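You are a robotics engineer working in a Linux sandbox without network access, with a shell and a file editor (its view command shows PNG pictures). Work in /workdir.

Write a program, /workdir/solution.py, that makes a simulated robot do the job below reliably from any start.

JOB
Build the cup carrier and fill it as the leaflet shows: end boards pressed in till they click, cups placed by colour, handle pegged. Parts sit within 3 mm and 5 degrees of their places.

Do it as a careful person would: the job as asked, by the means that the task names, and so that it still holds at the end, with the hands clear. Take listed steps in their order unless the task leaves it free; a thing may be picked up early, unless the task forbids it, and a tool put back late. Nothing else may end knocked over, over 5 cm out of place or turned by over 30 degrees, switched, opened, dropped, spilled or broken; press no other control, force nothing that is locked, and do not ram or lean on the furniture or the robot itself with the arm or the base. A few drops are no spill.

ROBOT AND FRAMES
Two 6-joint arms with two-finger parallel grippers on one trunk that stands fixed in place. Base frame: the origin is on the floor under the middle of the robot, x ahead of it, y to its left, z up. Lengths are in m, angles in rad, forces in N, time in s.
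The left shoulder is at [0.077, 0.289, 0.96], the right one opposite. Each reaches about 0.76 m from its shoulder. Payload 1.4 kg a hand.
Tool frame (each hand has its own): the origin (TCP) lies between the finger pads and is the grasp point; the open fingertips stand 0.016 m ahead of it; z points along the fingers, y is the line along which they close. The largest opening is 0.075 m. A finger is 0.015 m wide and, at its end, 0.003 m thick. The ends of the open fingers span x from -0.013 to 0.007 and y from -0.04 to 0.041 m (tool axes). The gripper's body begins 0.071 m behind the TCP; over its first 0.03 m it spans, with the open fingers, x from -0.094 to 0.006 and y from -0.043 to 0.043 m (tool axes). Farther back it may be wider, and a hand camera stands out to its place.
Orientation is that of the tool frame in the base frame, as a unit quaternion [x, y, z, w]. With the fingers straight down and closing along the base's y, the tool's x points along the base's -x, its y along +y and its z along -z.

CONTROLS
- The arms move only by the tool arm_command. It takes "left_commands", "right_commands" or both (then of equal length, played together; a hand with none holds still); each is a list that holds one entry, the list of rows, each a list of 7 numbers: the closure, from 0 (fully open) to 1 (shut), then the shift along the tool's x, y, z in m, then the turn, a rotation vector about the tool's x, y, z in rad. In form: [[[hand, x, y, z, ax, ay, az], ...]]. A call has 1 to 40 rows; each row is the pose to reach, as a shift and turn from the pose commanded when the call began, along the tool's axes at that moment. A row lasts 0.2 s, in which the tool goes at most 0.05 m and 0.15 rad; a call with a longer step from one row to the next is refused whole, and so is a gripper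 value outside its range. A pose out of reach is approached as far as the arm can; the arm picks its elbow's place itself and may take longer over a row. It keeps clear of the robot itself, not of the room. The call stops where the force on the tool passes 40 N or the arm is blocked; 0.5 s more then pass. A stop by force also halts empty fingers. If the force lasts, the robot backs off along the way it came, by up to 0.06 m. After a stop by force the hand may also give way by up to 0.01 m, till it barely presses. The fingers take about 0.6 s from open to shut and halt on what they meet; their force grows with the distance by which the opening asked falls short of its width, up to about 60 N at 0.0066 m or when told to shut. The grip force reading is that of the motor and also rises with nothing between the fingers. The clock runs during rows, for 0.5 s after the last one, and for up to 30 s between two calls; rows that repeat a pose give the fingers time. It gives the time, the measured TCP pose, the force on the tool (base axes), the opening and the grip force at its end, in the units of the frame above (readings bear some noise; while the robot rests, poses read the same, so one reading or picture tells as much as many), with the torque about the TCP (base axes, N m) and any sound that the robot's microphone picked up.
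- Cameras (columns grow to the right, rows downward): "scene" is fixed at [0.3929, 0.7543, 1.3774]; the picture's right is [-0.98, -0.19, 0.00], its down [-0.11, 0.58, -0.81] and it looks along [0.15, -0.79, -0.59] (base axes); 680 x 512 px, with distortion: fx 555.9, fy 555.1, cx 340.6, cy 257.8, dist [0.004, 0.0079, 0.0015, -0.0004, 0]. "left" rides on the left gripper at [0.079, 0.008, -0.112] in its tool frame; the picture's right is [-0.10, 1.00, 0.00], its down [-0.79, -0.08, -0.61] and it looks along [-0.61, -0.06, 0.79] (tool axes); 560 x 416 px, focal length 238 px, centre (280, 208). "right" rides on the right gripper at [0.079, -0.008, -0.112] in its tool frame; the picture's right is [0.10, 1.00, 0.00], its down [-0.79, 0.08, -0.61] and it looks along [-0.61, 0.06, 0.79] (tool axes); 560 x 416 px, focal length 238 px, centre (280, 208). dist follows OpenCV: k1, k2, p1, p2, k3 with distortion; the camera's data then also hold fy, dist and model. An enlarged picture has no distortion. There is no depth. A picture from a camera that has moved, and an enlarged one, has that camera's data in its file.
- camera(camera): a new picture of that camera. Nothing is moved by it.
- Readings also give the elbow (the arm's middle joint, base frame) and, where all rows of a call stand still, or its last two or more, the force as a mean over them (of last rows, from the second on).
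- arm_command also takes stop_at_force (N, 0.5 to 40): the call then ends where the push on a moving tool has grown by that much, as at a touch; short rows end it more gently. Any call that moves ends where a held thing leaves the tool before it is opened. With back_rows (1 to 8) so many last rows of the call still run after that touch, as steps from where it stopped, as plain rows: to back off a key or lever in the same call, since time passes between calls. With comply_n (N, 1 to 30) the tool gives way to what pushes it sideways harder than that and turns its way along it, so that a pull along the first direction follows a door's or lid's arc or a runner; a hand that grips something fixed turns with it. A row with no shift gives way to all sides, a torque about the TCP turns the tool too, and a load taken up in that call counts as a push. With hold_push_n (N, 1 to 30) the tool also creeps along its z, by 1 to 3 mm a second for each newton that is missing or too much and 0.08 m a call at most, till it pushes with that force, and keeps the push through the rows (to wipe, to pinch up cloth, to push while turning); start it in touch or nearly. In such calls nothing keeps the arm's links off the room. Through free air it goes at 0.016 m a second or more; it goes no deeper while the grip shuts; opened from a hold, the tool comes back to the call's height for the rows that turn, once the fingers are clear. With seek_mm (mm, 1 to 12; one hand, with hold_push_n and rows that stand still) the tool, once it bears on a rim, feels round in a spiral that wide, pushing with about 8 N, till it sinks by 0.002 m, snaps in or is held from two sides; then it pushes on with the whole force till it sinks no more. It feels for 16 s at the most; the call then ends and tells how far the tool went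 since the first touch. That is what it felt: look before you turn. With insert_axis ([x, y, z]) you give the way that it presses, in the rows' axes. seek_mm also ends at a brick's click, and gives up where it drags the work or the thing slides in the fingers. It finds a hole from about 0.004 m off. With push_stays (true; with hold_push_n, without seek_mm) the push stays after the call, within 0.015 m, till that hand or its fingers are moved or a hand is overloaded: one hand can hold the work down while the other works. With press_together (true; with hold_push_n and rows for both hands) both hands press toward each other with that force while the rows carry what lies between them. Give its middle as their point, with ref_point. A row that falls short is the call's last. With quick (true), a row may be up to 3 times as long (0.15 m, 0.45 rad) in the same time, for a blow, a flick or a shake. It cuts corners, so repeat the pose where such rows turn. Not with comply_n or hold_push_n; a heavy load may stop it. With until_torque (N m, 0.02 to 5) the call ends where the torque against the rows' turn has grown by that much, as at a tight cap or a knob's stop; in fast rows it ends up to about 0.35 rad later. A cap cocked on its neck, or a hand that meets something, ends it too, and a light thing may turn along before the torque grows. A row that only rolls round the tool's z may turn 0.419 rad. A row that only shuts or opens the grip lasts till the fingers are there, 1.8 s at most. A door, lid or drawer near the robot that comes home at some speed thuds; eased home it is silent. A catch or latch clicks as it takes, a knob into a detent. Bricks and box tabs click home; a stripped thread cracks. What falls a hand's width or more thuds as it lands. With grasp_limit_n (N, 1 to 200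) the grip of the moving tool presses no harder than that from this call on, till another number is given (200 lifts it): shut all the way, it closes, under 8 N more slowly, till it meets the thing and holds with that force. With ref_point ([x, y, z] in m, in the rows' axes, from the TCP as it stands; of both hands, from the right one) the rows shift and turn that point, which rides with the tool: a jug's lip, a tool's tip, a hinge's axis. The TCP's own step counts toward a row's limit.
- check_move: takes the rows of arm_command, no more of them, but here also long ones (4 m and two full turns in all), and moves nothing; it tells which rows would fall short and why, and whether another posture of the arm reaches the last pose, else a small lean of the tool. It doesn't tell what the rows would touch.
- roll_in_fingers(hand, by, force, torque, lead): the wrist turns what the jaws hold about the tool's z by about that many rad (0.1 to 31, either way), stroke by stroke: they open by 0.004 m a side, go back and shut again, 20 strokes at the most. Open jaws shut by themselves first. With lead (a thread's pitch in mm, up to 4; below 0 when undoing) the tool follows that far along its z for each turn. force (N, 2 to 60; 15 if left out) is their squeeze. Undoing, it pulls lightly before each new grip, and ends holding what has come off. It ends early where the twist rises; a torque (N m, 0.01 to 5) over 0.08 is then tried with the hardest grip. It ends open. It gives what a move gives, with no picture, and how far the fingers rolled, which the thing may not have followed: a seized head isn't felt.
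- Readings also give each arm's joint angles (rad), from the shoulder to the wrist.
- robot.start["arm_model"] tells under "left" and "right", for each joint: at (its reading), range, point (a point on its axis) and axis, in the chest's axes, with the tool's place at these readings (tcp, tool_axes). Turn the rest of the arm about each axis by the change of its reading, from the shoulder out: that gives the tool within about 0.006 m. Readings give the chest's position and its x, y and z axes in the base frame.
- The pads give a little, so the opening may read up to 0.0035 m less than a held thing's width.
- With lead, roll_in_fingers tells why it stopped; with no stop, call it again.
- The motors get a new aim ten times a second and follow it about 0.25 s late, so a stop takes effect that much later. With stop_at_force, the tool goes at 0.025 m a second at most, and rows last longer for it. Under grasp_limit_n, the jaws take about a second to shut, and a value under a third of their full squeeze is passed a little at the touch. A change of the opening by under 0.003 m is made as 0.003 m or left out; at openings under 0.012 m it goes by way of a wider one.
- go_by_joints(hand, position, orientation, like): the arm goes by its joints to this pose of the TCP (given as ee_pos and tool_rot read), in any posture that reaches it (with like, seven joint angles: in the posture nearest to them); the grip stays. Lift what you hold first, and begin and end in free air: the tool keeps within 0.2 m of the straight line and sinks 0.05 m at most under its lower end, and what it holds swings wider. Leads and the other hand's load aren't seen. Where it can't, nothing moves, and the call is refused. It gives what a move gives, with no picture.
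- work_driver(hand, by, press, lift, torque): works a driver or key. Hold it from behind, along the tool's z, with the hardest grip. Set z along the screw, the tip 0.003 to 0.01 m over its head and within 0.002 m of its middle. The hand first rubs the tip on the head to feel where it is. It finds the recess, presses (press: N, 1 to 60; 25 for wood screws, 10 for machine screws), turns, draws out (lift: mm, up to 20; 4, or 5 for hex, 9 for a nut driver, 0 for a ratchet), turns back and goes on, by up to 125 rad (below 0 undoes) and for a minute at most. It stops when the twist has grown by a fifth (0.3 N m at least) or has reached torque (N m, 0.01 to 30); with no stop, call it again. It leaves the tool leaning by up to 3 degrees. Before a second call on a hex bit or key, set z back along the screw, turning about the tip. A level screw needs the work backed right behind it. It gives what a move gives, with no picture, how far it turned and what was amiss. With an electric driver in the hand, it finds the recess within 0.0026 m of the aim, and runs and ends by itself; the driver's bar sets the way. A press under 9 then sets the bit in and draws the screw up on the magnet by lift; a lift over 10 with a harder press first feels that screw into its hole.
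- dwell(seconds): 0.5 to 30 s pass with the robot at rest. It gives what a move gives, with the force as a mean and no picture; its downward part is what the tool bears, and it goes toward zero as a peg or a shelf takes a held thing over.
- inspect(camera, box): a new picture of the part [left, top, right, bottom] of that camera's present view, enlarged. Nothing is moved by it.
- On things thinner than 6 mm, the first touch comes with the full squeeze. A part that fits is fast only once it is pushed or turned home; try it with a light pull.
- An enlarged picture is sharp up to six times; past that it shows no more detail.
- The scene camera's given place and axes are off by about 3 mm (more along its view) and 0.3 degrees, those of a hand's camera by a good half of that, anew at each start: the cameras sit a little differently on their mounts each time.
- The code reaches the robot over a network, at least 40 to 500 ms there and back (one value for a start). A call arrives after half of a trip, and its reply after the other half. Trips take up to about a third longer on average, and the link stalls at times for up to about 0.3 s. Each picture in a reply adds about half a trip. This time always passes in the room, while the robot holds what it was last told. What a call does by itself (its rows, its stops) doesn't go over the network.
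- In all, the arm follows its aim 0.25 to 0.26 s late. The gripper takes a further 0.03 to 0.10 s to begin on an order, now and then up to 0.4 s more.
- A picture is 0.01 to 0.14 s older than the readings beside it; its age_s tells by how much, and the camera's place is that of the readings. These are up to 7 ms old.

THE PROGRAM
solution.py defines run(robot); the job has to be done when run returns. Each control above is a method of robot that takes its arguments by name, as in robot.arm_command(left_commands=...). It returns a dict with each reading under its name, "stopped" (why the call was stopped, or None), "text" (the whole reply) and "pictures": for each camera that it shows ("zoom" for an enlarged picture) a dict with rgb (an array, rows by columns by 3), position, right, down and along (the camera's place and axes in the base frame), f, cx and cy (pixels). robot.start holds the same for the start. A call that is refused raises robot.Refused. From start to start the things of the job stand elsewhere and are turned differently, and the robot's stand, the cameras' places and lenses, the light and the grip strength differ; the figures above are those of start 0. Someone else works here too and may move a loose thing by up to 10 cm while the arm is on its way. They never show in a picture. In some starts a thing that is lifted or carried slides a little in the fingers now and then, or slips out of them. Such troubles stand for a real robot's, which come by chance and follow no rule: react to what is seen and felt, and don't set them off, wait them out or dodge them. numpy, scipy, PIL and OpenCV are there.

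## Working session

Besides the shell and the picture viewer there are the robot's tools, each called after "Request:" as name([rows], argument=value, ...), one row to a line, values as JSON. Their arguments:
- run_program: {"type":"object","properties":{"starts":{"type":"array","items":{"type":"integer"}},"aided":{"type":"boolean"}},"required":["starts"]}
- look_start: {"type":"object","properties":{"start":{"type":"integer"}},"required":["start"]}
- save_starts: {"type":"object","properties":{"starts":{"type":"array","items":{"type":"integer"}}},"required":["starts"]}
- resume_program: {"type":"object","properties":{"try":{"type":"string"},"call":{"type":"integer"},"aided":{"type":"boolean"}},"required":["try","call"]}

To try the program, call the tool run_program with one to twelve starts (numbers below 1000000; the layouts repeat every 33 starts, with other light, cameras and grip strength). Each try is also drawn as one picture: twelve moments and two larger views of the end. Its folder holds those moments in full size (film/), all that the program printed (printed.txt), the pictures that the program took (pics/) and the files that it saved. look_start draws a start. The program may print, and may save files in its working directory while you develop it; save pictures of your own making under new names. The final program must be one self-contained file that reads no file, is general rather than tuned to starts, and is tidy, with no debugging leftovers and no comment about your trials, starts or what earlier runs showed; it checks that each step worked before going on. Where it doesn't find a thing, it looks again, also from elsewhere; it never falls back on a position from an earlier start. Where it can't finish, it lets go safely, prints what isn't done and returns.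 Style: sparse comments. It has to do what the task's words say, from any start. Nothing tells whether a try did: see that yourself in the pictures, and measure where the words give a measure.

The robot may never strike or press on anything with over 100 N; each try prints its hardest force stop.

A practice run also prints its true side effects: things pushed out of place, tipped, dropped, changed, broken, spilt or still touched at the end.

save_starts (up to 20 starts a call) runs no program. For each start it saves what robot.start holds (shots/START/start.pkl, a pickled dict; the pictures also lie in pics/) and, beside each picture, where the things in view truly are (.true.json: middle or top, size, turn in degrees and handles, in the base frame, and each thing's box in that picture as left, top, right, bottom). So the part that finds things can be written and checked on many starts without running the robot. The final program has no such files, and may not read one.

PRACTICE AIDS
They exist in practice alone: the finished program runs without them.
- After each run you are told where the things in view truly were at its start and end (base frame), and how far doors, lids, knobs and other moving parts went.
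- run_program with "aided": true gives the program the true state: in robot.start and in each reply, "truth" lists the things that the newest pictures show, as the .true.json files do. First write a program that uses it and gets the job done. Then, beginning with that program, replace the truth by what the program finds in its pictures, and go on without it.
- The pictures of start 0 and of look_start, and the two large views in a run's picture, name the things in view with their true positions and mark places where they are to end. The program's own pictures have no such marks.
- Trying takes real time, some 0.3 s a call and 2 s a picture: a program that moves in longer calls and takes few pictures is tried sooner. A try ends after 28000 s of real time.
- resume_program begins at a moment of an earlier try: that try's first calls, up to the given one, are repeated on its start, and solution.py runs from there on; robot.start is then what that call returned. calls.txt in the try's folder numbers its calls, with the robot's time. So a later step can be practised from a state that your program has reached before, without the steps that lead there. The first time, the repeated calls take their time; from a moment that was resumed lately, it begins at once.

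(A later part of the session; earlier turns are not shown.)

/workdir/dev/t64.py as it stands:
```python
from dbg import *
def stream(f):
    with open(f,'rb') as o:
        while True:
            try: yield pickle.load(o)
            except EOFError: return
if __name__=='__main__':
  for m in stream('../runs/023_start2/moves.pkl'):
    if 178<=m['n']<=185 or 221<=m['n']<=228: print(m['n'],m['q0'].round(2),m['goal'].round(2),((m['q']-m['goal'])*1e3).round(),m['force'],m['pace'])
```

```bash
cd /workdir/dev; python t74.py 046; grep -H " ends " ../runs/046_*/log.txt | cut -c9-150; awk '/PLAN handle bar/{p=1} /PLAN peg/{p=0} p' ../runs/046_start151/log.txt | grep -v "reply\|travel\|watch\| look " | cut -c1-150 | head -90
```

```text
046_start147 g0.9/1.3 g0.8/0.6 w1.5/1.2 w1.2/0.5 b0.9/1.2 b1.6/1.2 bar0.2/1.0 peg1.5/1.3t1 peg1.3/1.2t2
046_start148 g0.8/1.0 g1.0/0.6 w0.6/0.3 w1.2/1.0 b0.9/0.9 b2.0/0.7 bar0.9/0.4 peg0.9/1.0t1 peg0.7/0.4
046_start149 g1.4/1.6 g1.0/0.9 w1.4/2.0 w0.6/1.2 b1.6/1.1 b0.9/1.4 bar1.0/0.1 peg0.9/0.4 peg1.3/0.7
046_start150 g1.4/1.0 g1.7/1.8 w1.0/0.4 w0.9/0.5 b0.7/0.4 b2.5/1.8 bar0.9/1.0 peg0.2/1.1 peg1.3/1.4t2
046_start151 g1.3/1.1 g0.2/0.3 w1.2/0.4 w1.4/0.8 b1.4/1.0 b1.2/2.0 bar1.8/1.4 peg1.7/1.3 peg1.0/1.6t3
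046_start152 g1.2/1.3 g1.5/1.7 w1.9/1.3 w1.4/1.3 b1.8/0.8 b2.0/1.3 bar0.1/0.4 peg0.9/0.5t1 peg0.3/0.5
046_start153 g1.0/0.8 g0.4/0.6 w1.7/2.0 w1.3/1.3 b1.5/1.2 b0.7/0.8 bar0.9/0.3 peg0.8/0.4t1 peg0.7/0.4
046_start154 g1.7/1.2 g1.5/1.3 w1.0/0.5 w2.6/2.0 b1.0/1.0 b1.4/1.4 bar1.0/0.3 peg0.6/0.4 peg1.2/0.3t2
046_start155 g0.6/0.3 g1.8/1.5 w1.3/1.0 w0.6/1.0 b0.7/0.7 b0.9/1.2 bar0.6/0.6 peg1.0/0.8 peg0.8/0.6t2
046_start156 g1.1/0.3 g1.6/0.9 w2.5/1.9 w1.9/1.4 b1.6/0.9 b1.9/1.8 bar1.1/1.5 peg1.1/1.4t2 peg1.7/1.5t3
046_start157 g0.9/1.4 g1.4/0.9 w1.7/1.8 w0.2/0.5 b1.4/1.5 b1.5/1.3 bar1.2/1.1 peg1.8/1.4t1 peg1.6/1.2t1
046_start158 g1.1/1.0 g0.8/1.5 w1.9/1.8 w0.9/0.8 b1.2/0.9 b1.8/1.4 bar0.9/0.9 peg0.9/0.8 peg1.5/1.0t1
046_start150/log.txt:817 1341s ends [ 6.4  0.  -0.  -0.  -0.   0. ] 0.53 0.57
046_start150/log.txt:945 1526s ends [-3.2 -0.  -0.1 -0.  -0.  -0. ] 0.55 0.58
046_start150/log.txt:962 1546s ends [-2.3  0.  -0.   0.  -0.   0. ] 0.52 0.58
046_start150/log.txt:962 1546s ends [-2.2  0.  -0.  -0.  -0.   0. ] 0.52 0.58
046_start150/log.txt:962 1546s ends [-2.3  0.  -0.   0.  -0.  -0. ] 0.52 0.55
046_start153/log.txt:84 174s ends [-43.8  -0.1  -0.2   0.    0.    0. ] 0.52 0.78
862 1416s PLAN handle bar left False 9.7 [-117.7    0.    10.7    0.   138.     0. ] 0.009302191217146741 0.021925140661880938 [ 0.8975  0.7509  1.950
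870 1429s at [ 0.7 -3.1  0.1  0.2  0.1 -0.1]
871 1431s shut 0.0132 [ 1.4 -3.2  0.4  0.2  0.2 -0.2]
884 1462s checkpoint
884 1462s PLAN handle bar right True 5.4 [-108.8    0.    10.5  180.    -0.     0. ] 0.017879181198262387 0.005348732693312077 [ 0.7646  0.7563  1.205
892 1486s at [ 0.1  2.4  1.1 -0.3 -0.1  0.1]
893 1488s shut 0.013 [ 0.1  3.   1.6 -0.5 -0.1  0.1]
899 1500s      seen [-246.1    4.8   -1.2   -0.4    1.1   -0.6] [0.6 3.2 0.5] [-2.4  0.   1.9 -0.5 -0.5  0.4]
902 1506s      seen [-225.3   -0.     4.4   -0.3   -2.3    0.6] [0.7 3.6 0.1] [-2.4  0.2  1.6 -0.4  1.9 -0.1]
903 1509s      again [-224.2   -0.3   -0.7   -0.1   -0.1    0. ] [-0.1  0.7 -1. ]
904 1511s      in [-220.8    0.     0.9    0.9    1.7    0.4] [-2.9  5.4  1.2]
905 1514s      shaken [-214.6    0.1   -0.6    0.4    1.9   -0. ] [-2.7  2.6  0.2]
907 1514s      seen [-217.3   -1.3   -3.     0.1    3.2   -0.6] [-2.7  2.6  0.2] [-2.4  0.   1.5 -0.7  0.5  0.6]
910 1517s      seen [-224.4    0.6    5.9    0.3   -1.9    0.7] [-0.3 -4.  -0.5] [-2.8  0.3  1.8 -0.5  2.7  0.1]
911 1520s      again [-225.     1.8    3.8    0.5    0.     0. ] [ 0.  -0.7 -1.7]
912 1521s      again [-223.3   -1.2    0.6   -0.1   -0.1   -0.1] [-0.3 -0.2 -0.5]
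913 1523s      in [-218.6   -0.9    1.4    0.4    1.2    0.3] [-2.   3.9  1. ]
914 1526s      shaken [-216.1   -0.9   -3.7    0.3    2.2   -0.2] [-3.3  3.2 -0.3]
916 1526s      seen [-216.9   -1.6   -3.3    0.1    2.2   -0.6] [-3.3  3.2 -0.3] [-2.7  0.   1.3 -0.7  2.6  0.6]
919 1528s      seen [-224.4   -0.4    2.5    0.3    0.3    0. ] [-0.4 -1.6  0.3] [-2.6  0.   1.3 -0.6  2.7  0.6]
920 1532s      in [-218.2    1.1    1.8    0.4    0.7    0.4] [-1.8  4.   0.6]
921 1535s      shaken [-210.1    0.5   -1.6    0.1    1.     0.2] [-2.9  1.  -0.2]
923 1535s      seen [-212.3    1.5    2.6    0.5   -1.2    0.5] [-2.9  1.  -0.2] [-3.   0.2  1.3 -0.3  4.9  0.2]
926 1538s      seen [-223.5   -0.3   -0.5   -0.5    1.    -0.5] [-1.1 -2.  -0.8] [-2.7 -0.   1.1 -0.7  3.7  0.6]
927 1540s      again [-222.8    1.6    1.     0.    -0.    -0.1] [0.4 1.8 0.4]
928 1541s      again [-223.7   -0.9    2.4   -0.4   -0.1    0.1] [ 1.1  1.1 -1.6]
929 1543s      in [-214.5   -0.1    1.9    0.2    0.7    0.3] [-2.2  2.3  0.5]
930 1546s      shaken [-212.7    0.1    0.4    0.4    1.5   -0. ] [-3.1  0.5 -0.7]
932 1546s      seen [-212.3    0.5    2.7    0.6    0.7    0.1] [-3.1  0.5 -0.7] [-2.   0.1  0.3 -0.5  4.5  0.5]
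935 1549s      seen [-225.9    0.4    2.3    0.1    0.1    0.1] [-0.3 -2.6 -1.5] [-2.2 -0.   0.5 -0.7  4.4  0.6]
936 1551s      again [-225.1    0.8    0.9    0.2    0.2    0. ] [ 0.8  1.1 -0.7]
937 1553s      in [-214.4    0.3    0.6    0.3    0.6    0.3] [-1.9  3.7  0.6]
938 1556s      shaken [-212.7    1.3    1.1    0.5    1.3    0.1] [-3.6  1.   0. ]
940 1556s      seen [-213.2    2.3    3.9    0.8   -0.4    0.8] [-3.6  1.   0. ] [-3.   0.3  0.9 -0.4  6.  -0.1]
943 1559s      seen [-224.     0.5    3.7   -0.1   -0.1   -0.4] [ 0.1 -0.3 -0.9] [-2.9  0.   0.7 -0.5  5.9  0.4]
944 1561s      again [-221.7   -0.4    0.2   -0.3   -0.2   -0.3] [2.  3.8 0.7]
945 1562s      again [-223.    -1.8    1.6   -0.2   -0.2   -0.1] [1.4 0.8 0.3]
946 1564s      in [-214.4    0.8    1.7    0.4    0.9    0.2] [-1.5  2.6  0.8]
947 1568s      shaken [-212.6    2.9    1.6    0.5    1.7    0.1] [-2.1  2.3  0.9]
949 1568s      seen [-212.8    2.     1.1    0.4    2.    -0. ] [-2.1  2.3  0.9] [-2.7  0.   0.5 -0.7  5.6  0.6]
952 1570s      seen [-223.8   -0.5    3.     0.2    0.    -0.2] [ 0.2 -0.9  0.4] [-2.7 -0.1  0.5 -0.7  5.7  0.7]
953 1572s      again [-223.2   -0.6    1.9   -0.     0.2   -0.3] [-1.2 -1.9 -1. ]
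954 1574s      again [-223.9   -0.4    2.4   -0.1   -0.    -0.1] [-0.8 -2.9 -1.9]
955 1576s      in [-214.4    1.2    1.2    0.5    0.7    0.4] [-1.5  3.2 -0.1]
956 1579s      shaken [-213.     4.2   -1.1    0.7    2.1    0.3] [-0.8  3.1  0. ]
958 1579s      seen [-213.     4.3   -0.7    0.7    1.9    0.4] [-0.8  3.1  0. ] [-2.8 -0.   0.5 -0.7  5.9  0.6]
961 1582s      seen [-224.9    0.6    3.4   -0.     0.2   -0. ] [-1.  -2.2 -0.2] [-2.7 -0.1  0.4 -0.7  5.7  0.7]
962 1585s      in [-214.3    0.2    0.9    0.3    0.9    0.2] [-0.1  5.4  0.4]
963 1588s      shaken [-212.2    2.3   -2.2    0.6    1.5    0.1] [-1.2  3.6 -0.1]
965 1588s      seen [-212.3    2.4   -1.2    0.7    1.1    0.2] [-1.2  3.6 -0.1] [-2.7  0.1  0.3 -0.6  6.2  0.6]
966 1591s UPSET the handle bar does not go in
966 1591s checkpoint
966 1591s PLAN handle bar right True 4.6 [-108.8    0.    10.5  180.    -0.     0. ] None 0.0051751839594434525 [ 0.7477  0.7513  1.204   1.1414  1.56
970 1600s      seen [-239.6   -8.7    7.7   -0.2   -2.5    0. ] [-0.6 -1.4 -0.9] [-3.8 -0.1  1.4 -1.1  8.7  0.6]
970 1600s UPSET the handle bar slid in the fingers
970 1600s checkpoint
970 1600s PLAN handle bar right False 7.7 [-104.7    0.    11.3 -179.5    0.    13.7] None 0.022547362967845874 [0.1176 0.7254 1.7716 0.5329 1.7114 1.
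981 1631s checkpoint
981 1631s PLAN handle bar left True 4.7 [-116.4    0.    11.3    0.   145.     0. ] 0.022500000618290272 0.004902388018324799 [0.695  0.6289 1.5275 0.
989 1644s at [-1.1 -0.9 -1.3  0.1  0.   0.2]
990 1646s shut 0.0132 [-1.  -1.4 -0.4  0.  -0.   0.3]
999 1669s      seen [-239.9    0.9   -0.5    0.5    0.4    0.6] [-0.4  0.2  1.6] [-0.4  0.8  0.3 -0.4  0.   0.5]
1002 1674s      seen [-227.     1.6   -4.     0.1    1.    -0.1] [-0.6  0.6 -0.2] [-0.6  0.8  0.7 -0.4  0.   0.5]
1003 1676s      again [-225.7    1.    -1.4   -0.     0.4    0.1] [ 0.9  0.4 -0.7]
1004 1677s      again [-224.1    0.5    0.3   -0.1    0.    -0. ] [-0.1  0.4 -0.5]
1005 1680s      in [-218.9   -0.7  -12.     0.     2.5    0. ] [-4.2  3.   0.5]
1006 1682s      shaken [-217.8   -0.4  -11.7    0.2    2.9   -0.2] [-2.4  1.7 -0.2]
1008 1682s      seen [-218.9    0.7   -8.3    0.5    1.1   -0.4] [-2.4  1.7 -0.2] [-0.5  0.7  0.8 -0.5 -1.9  0.5]
1011 1685s      seen [-221.4    0.9    6.4    0.1   -0.6    0.2] [ 0.3 -2.  -0.8] [-0.2  0.8  0.4 -0.6 -1.8  0.6]
1012 1688s      again [-224.7    0.2    2.4   -0.1   -0.2   -0.2] [-0.2 -0.5  0.7]
1013 1689s      again [-225.8    1.4    0.3   -0.     0.1    0.1] [-1.2  0.1 -0.9]
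1014 1691s      in [-207.4   -0.9    2.7   -0.     0.5    0. ] [-1.5  1.  -0.5]
1016 1691s      seen [-208.1   -0.2    1.8   -0.2    0.6   -0.1] [-1.5  1.  -0.5] [-0.   0.8  0.1 -0.6 -1.6  0.6]
1019 1696s      seen [-184.2   -1.    -0.5    0.     0.1    0.2] [-1.5  1.1 -0.5] [-0.1  0.8  0.4 -0.5 -1.7  0.5]
1020 1700s      in [-166.9   -0.4   -0.8    0.1    0.1    0.2] [-1.8  0.1 -0.4]
1022 1700s      seen [-166.8   -1.    -0.5   -0.2    0.1    0.2] [-1.8  0.1 -0.4] [ 0.1  0.9  0.  -0.3 -1.7  0.4]
1026 1711s      seen [-37.9  -0.1  -0.1   0.5  -0.4   0.9] [-2.2 -0.1  0.2] [ 1.   1.  -1.6 -0.5 -1.8  0.5]
1027 1714s      again [-36.8  -0.8  -0.4   0.1  -0.1   0.1] [-1.1  1.3 -0.8]
1028 1716s      in [-18.3  -0.7   0.1   0.2  -0.2   0.2] [-2.1  1.1 -0.3]
1030 1716s      seen [-18.5  -0.8  -0.3   0.2  -0.1   0.2] [-2.1  1.1 -0.3] [ 1.1  1.  -1.7 -0.5 -1.7  0.5]
1033 1720s      seen [ 0.4 -0.9 -0.6  0.  -0.   0.2] [-1.2  0.8 -0.7] [ 0.9  1.  -1.5 -0.5 -1.8  0.5]
1038 1726s      seen [ 0.7 -0.5 -0.9  1.7 -0.   0.3] [ 0.8 -1.2 -0.5] [0. 0. 0. 0. 0. 0.]
1038 1726s SITS handle bar 0.001956261959437167
1038 1726s checkpoint
```

```bash
cd /workdir; wc -l dev/src/*.py; du -sh runs; df -h /workdir | tail -1
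```

```text
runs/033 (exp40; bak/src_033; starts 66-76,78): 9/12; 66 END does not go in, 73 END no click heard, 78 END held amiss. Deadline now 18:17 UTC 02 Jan
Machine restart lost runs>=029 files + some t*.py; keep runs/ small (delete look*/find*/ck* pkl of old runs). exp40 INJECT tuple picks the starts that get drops
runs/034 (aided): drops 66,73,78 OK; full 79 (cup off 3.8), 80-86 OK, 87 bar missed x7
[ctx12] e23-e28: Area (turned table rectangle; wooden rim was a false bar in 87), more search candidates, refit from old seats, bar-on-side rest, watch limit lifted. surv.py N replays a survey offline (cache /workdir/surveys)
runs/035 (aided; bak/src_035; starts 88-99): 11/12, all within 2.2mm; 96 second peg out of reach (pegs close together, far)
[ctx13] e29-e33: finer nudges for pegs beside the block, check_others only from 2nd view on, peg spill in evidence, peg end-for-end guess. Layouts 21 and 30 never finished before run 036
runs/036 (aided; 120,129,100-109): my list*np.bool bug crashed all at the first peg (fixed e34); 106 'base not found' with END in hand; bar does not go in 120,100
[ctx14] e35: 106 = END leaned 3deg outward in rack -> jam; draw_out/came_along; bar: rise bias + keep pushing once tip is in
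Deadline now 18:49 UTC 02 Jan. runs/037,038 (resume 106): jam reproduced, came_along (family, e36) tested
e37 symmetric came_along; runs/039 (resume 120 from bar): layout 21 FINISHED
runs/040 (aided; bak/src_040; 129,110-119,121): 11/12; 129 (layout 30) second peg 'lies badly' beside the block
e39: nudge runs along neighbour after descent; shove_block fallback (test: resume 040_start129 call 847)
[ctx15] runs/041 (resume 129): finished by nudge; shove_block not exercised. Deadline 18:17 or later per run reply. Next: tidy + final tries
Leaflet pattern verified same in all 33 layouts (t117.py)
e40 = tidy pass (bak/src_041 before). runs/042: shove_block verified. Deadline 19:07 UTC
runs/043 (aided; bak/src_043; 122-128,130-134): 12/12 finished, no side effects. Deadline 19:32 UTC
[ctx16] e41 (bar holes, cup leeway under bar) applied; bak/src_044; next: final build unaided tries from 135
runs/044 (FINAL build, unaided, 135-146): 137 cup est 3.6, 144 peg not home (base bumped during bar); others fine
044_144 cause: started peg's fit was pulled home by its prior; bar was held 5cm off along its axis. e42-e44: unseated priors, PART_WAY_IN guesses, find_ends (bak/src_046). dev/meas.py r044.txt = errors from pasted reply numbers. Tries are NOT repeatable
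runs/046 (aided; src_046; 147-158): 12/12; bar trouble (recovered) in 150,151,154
   114 dev/src/a_geom.py
   156 dev/src/b_shapes.py
   285 dev/src/c_vision.py
    57 dev/src/d_kin.py
   262 dev/src/e_find.py
   200 dev/src/f_hand.py
    76 dev/src/g_survey.py
    95 dev/src/h_stock.py
    80 dev/src/i_space.py
   200 dev/src/j_grasps.py
   307 dev/src/k_cell.py
   519 dev/src/l_handling.py
   592 dev/src/m_job.py
  2943 total
11G	runs
/dev/vda        252G   13G   69G  16% /
```

```bash
cd /workdir/dev; grep -n "class BarFitting" -A 260 src/m_job.py
```

```text
(no output)
```

```bash
cd /workdir/dev; grep -n "^class \|^def " src/l_handling.py src/m_job.py; grep -n "class Fitting" -A 330 src/l_handling.py | cut -c1-220
```

```text
src/l_handling.py:12:def relabel(part, T):
src/l_handling.py:20:def stands_in(part, holder):
src/l_handling.py:25:class Handling(Cell):
src/l_handling.py:197:def misfit(part, goal=None):
src/l_handling.py:204:def off_by(part):
src/l_handling.py:208:def upright(seat):
src/l_handling.py:213:class Fitting:
src/l_handling.py:385:class CrossFitting(Fitting):
src/l_handling.py:400:class EndFitting(Fitting):
src/l_handling.py:409:class CupFitting(Fitting):
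src/l_handling.py:424:class BarFitting(Fitting):
src/l_handling.py:453:def slanting(grasp):
src/l_handling.py:457:class PegFitting(Fitting):
src/l_handling.py:516:def fit_in(cell, part, hand, grasp, seat):
src/m_job.py:7:def unhandiness(places):
src/m_job.py:13:def hooks(bearing, side):
src/m_job.py:27:def pushers(X, middle, way):
src/m_job.py:45:class Job(Handling):
src/m_job.py:582:def run(robot):
213:class Fitting:
214-    """Puts a part into its seat, or sets it right there, while the other hand looks on."""
215-    plunge, inside = 5 * MM, 4 * MM
216-
217-    def __init__(self, cell, part, hand, grasp, seat):
218-        self.cell, self.part, self.hand, self.grasp, self.seat = cell, part, hand, grasp, seat
219-        self.kind, self.watched, self.lead = KINDS[part.shape], False, np.zeros(3)
220-
221-    def goal(self, depth=0.0):
222-        return self.seat.parent.world() @ self.seat.seat @ pose(-self.kind.way * depth)
223-
224-    def inward(self):
225-        return self.goal()[:3, :3] @ self.kind.way
226-
227-    def aim(self, depth, lead=0):
228-        hold = inv(self.part.world()) @ self.hand.tool.T if self.hand.load else self.grasp.T
229-        return self.goal(depth) @ pose(self.bias(depth) + lead) @ hold
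230-
231-    def bias(self, depth):
232-        """By how much the part is to be beside its line at this depth."""
233-        return np.zeros(3)
234-
235-    def depth(self):
236-        return -(misfit(self.part, self.goal()) @ self.kind.way).mean()
237-
238-    def stray(self, end=1):
239-        """By how much the corners of the leading end (1) or of the other one (-1) are off their lines."""
240-        shape, way = self.part.shape, self.kind.way
241-        off = misfit(self.part, self.goal())[end * (shape.corners - shape.centre) @ way > 0]
242-        return (off - self.bias(self.depth())) * (1 - abs(way))
243-
244-    def aside(self):
245-        return norm(self.stray(), axis=1).max()
246-
247-    def learn(self, miss):
248-        """A soft arm strays the same way each time, so the next move leads it the other way."""
249-        self.lead = np.clip(self.lead - miss, -5 * MM, 5 * MM)
250-
251-    def sits(self):
252-        return self.clicked() and off_by(self.part) < self.cell.leeway(self.part)
253-
254-    def clicked(self):
255-        return True
256-
257-    def watch(self, depth):
258-        dots, hand = self.part.shape.dots, self.hand
259-        leading = dots[np.argsort(-dots @ self.kind.way)[:len(dots) // 4:len(dots) // 200 + 1]]
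260-        joints = hand.joints_for(np.array([self.aim(depth + 0.01), self.aim(depth / 2), self.aim(0)]))[0]
261-        self.watched = self.cell.watch(self.cell.other(hand), apply(self.goal(depth), leading), [*joints, hand.q])
262-
263-    def look(self, guesses=()):
264-        focus = np.vstack([corners(self.part), corners(self.part, self.goal())])
265-        hands = [self.hand, self.cell.other(self.hand)][:1 + self.watched]
266-        self.cell.look([(hand, focus) for hand in hands], self.part, guesses)
267-        self.note('seen', tw(self.part.parent.T if self.hand.load else np.eye(4)))  #DBG
268-
269-    def note(self, word, *more):  #DBG
270-        spy('    ', word, tw(inv(self.goal()) @ self.part.world()), self.hand.force, *more)  #DBG
271-
272-    def close_in(self, depth, aside, along, goes):
273-        """Small moves scatter, so they are repeated till the readings are near enough (mm)."""
274-        for _ in range(goes):
275-            if self.aside() < aside * MM and abs(self.depth() - depth) < along * MM:
276-                break
277-            self.hand.slide(self.aim(depth), 0.15)
278-            self.note('again')  #DBG
279-
280-    def line_up(self, depth):
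281-        if self.aside() > 0.035:
282-            raise Upset(f'the {self.part.name} has strayed from its seat')
283-        self.hand.slide(self.aim(depth), 0.2)
284-        self.look()
285-        self.close_in(depth, 1.4, 3, 2)
286-
287-    def enter(self, mouth, goes):
288-        """One go at an opening: line up, move in softly, and jiggle where the part stands on the rim."""
289-        if goes in (2, 5):
290-            self.part.share = 1.0
291-        self.line_up(mouth + 5 * MM)
292-        self.hand.slide(self.aim(mouth - self.plunge, self.lead), 0.15, free=False)
293-        self.note('in')  #DBG
294-        if self.depth() > mouth - self.inside:
295-            self.hand.shake(2.5 * self.inward(), min(1 + 0.1 * goes, 1.4))
296-            self.note('shaken')  #DBG
297-        if self.depth() > mouth - 2.5 * MM:
298-            self.learn(0.6 * self.stray().mean(0))
299-
300-    def next_mouth(self, inside=None):
301-        """The opening that the part has yet to enter, or 0."""
302-        return max([0, *self.kind.mouths[self.kind.mouths < self.depth() + (inside or self.inside)]])
303-
304-    def bring_home(self, goes):
305-        hand, push = self.hand, self.kind.push
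306-        hand.slide(self.aim(0), 0.15, free=False)
307-        self.note('down')  #DBG
308-        if self.depth() > 3 * MM:
309-            hand.shake(3 * self.inward())
310-        hand.press(min(push * (1 + 0.6 * goes), push + 3 * goes + 9 * (push < 30)) * self.inward())
311-        self.note('pressed')  #DBG
312-        hand.press(np.zeros(3))
313-        self.look()
314-        return abs(self.depth()) < 2 * MM and self.clicked()
315-
316-    def insert(self):
317-        """Works the part through its openings; tells whether it is past the last of them."""
318-        goes, last = 0, None
319-        for _ in range(24):
320-            mouth = self.next_mouth()
321-            goes, last = goes + 1 if mouth == last else 0, mouth
322-            if goes > (7 if mouth else 3):
323-                break
324-            if not goes:
325-                self.lead = np.zeros(3)
326-            try:
327-                if mouth:
328-                    self.enter(mouth, goes)
329-                elif self.bring_home(goes):
330-                    break
331-            except Stopped:
332-                pass
333-        return not mouth
334-
335-    def release(self):
336-        off = twist(inv(self.goal()) @ self.part.world())
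337-        play, free = 1.5 * self.kind.play, np.r_[self.kind.way, 0, 0, 0]
338-        self.seat.T = self.seat.seat @ untwist(np.clip(off, -play - np.maximum(free, 0), play + abs(free)))
339-        self.part.parent, self.part.T = self.seat, np.eye(4)
340-        self.cell.let_go(self.hand, self.grasp.narrow, -self.inward())
341-        self.look(LEANS if self.part.shape is LONG else [np.eye(4)])
342-        spy('SITS', self.part.name, off_by(self.part))  #DBG
343-
344-    def grip_again(self):
345-        T = self.part.world() @ upright(self.seat)
346-        self.cell.grip(self.part, self.hand, self.grasp, T, -self.inward())
347-        self.cell.hold(self.part, self.hand, self.grasp)
348-        self.part.share = 0
349-        self.look()
350-
351-    def work(self):
352-        hand, sag = self.hand, self.hand.sag
353-        self.watch(self.kind.mouths[0] if hand.load else 0)
354-        self.look()
355-        if hand.load:
356-            self.cell.check_hold(hand)
357-        for goes in range(4):
358-            if not hand.load:
359-                if self.sits():
360-                    break
361-                self.grip_again()
362-            if not self.insert():
363-                raise Upset(f'the {self.part.name} does not go in')
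364-            hand.sag = (sag + hand.sag) / 2
365-            self.release()
366-        return goes > 0
367-
368-    def run(self):
369-        """Tells whether the part was touched. After a trouble it stays if it is well in, and is else drawn out."""
370-        hand, hover = self.hand, self.kind.mouths[0] + 0.02
371-        joints = hand.joints_for(self.aim(hover))[0]
372-        self.cell.travel(hand, raised(hand, joints, 0.025) if hand.load and self.kind.way[2] else joints)
373-        hand.heard = ''
374-        try:
375-            return self.work()
376-        except Upset as upset:
377-            if hand.load and upset.lost is not hand.load:
378-                if self.depth() < self.kind.mouths[-1] - 6 * MM and self.aside() < 5 * MM:
379-                    self.release()
380-                elif self.depth() < hover - 8 * MM:
381-                    hand.slide(pose((self.depth() - hover) * self.inward()) @ hand.tool.T, 0.2, free=False)
382-            raise
383-
384-
385-class CrossFitting(Fitting):
386-    def slats(self):
387-        return [n for n in self.cell.family(self.seat) if n.shape is LONG]
388-
389-    def bias(self, depth):
390-        """The long slats may lean, so their tops are met half way."""
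391-        offsets = [wrap(apply(inv(self.goal()) @ n.world(), [0, 0, 0.029])[0], PITCH * MM) for n in self.slats()]
392-        return EX * (min(offsets) + max(offsets)) / 2 * (depth > 0.012)
393-
394-    def release(self):
395-        for slat in self.slats():
396-            slat.parent.play = np.minimum(slat.parent.play, self.kind.play)
397-        super().release()
398-
399-
400-class EndFitting(Fitting):
401-    def clicked(self):
402-        if 'snap' in self.hand.heard:
403-            self.cell.clicked.add(self.part)
404-            for slat in (n for n in self.cell.family(self.seat) if n.shape in (LONG, CROSS)):
405-                slat.parent.play = LOCKED
406-        return self.part in self.cell.clicked
407-
408-
409-class CupFitting(Fitting):
410-    plunge = 10 * MM
411-
412-    def bias(self, depth):
413-        """It comes down clear of the end board."""
414-        return self.seat.seat[0, :3] * -0.11 * self.seat.seat[0, 3] * (depth > 0.055)
415-
416-    def bring_home(self, goes):
417-        if self.depth() > 6 * MM:
418-            self.line_up(4 * MM)
419-        self.close_in(0.3 * MM, 0.8, 1.2, 8)
420-        self.look()
421-        return self.aside() < (1.1 + 0.2 * goes) * MM and self.depth() < 2 * MM
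422-
423-
424-class BarFitting(Fitting):
425-    plunge, inside, offset = 14 * MM, 9 * MM, np.zeros(3)
426-
427-    def bias(self, depth):
428-        """A tip that meets the first board slides down it, so it comes rather high, and from either side in turn."""
429-        return self.offset * (depth > self.kind.mouths[0] - 3 * MM)
430-
431-    def enter(self, mouth, goes):
432-        if not goes:
433-            self.watch(mouth)
434-        if goes % 4 and self.depth() < mouth - 3 * MM and self.aside() < 3.5 * MM:
435-            self.hand.slide(self.aim(mouth - self.plunge), 0.15, free=False)
436-            self.hand.shake((2.5 + goes % 4) * self.inward(), 1.2)
437-            self.note('on')  #DBG
438-        else:
439-            side, rise = ((0, 0.7), (1.5, 2), (-1.5, 2), (0, 3))[goes % 4]
440-            self.offset = np.array([0, side * np.sign(self.lead[1]), rise]) * MM
441-            super().enter(mouth, goes)
442-        self.look()
443-
444-    def bring_home(self, goes):
445-        self.hand.slide(self.aim(0), 0.15)
446-        if self.depth() > 3 * MM:
447-            self.hand.shake(3 * self.inward())
448-        self.close_in(0, 3, 0.7, 6)
449-        self.look()
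450-        return abs(self.depth()) < MM
451-
452-
453-def slanting(grasp):
454-    return grasp.T[2, 2] > -0.85
455-
456-
457-class PegFitting(Fitting):
458-    """A peg is a push fit and would turn in slanting fingers, so these only start it, if others can take over."""
459-
460-    def __init__(self, cell, part, hand, grasp, seat):
461-        super().__init__(cell, part, hand, grasp, seat)
462-        grasps = [g for _, g in reach(cell.spaces(part), PEG, [self.goal()], True)]
463-        self.enough = 0.0185 if slanting(grasp) and not all(map(slanting, grasps)) else 0.7 * MM
464-
465-    def bias(self, depth):
466-        """On its way in it takes the bar to the middle."""
467-        return self.seat.seat[0, :3] * -misfit(self.seat.parent)[:, 0].mean() * (depth < 0.012)
468-
469-    def sits(self):
470-        return self.depth() < self.enough + 0.8 * MM and norm(self.bias(self.enough)) < KINDS[BAR].leeway
471-
472-    def look(self, guesses=()):
473-        super().look(guesses if self.hand.load else PART_WAY_IN)
474-
475-    def enter(self, mouth, goes):
476-        super().enter(mouth, goes)
477-        self.look()
478-
479-    def next_mouth(self):
480-        """It sticks as soon as its tip is in."""
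481-        return super().next_mouth(0.5 * MM if self.aside() < 1.8 * MM else None)
482-
483-    def bring_home(self, goes):
484-        """It goes in bit by bit, under a push that grows only while it stands still."""
485-        hand, push = self.hand, 4
486-        hand.shut(200)
487-        for k in range(40):
488-            before = self.depth()
489-            if before < self.enough - goes * 0.3 * MM or push > (30 if before < 0.019 else 18):
490-                break
491-            hand.slide(self.aim(max(before - 3 * MM, 0), self.lead), 0.15, push * self.inward(), free=False)
492-            self.note('step', push, self.lead * 1e3)  #DBG
493-            self.learn(0.4 * self.stray(-1).mean(0))
494-            push += 2 * (before - self.depth() < 1.2 * MM)
495-            if k % 4 == 3:
496-                self.look()
497-        if self.enough < MM:
498-            hand.press(min(push + 4 + 3 * goes, 33) * self.inward())
499-        hand.press(np.zeros(3))
500-        self.look()
501-        if self.depth() < 1.5 * MM:
502-            self.centre_bar()
503-        return self.depth() < self.enough + 0.6 * MM
504-
505-    def centre_bar(self):
506-        bar, hand = self.seat.parent, self.hand
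507-        along = bar.world()[:3, 0]
508-        for least in (1.4 * MM, 0.9 * MM, 0.9 * MM):
509-            off = (self.part.world() - self.goal())[:3, 3] @ along + misfit(bar)[:, 0].mean()
510-            if abs(off) < least:
511-                break
512-            hand.slide(pose(-off * along) @ hand.tool.T, 0.15)
513-            self.note('centred', off)  #DBG
514-
515-
516-def fit_in(cell, part, hand, grasp, seat):
517-    fittings = {CROSS: CrossFitting, END: EndFitting, BAR: BarFitting, PEG: PegFitting,
518-                **dict.fromkeys(CUPS.values(), CupFitting)}
519-    return fittings.get(part.shape, Fitting)(cell, part, hand, grasp, seat).run()
```

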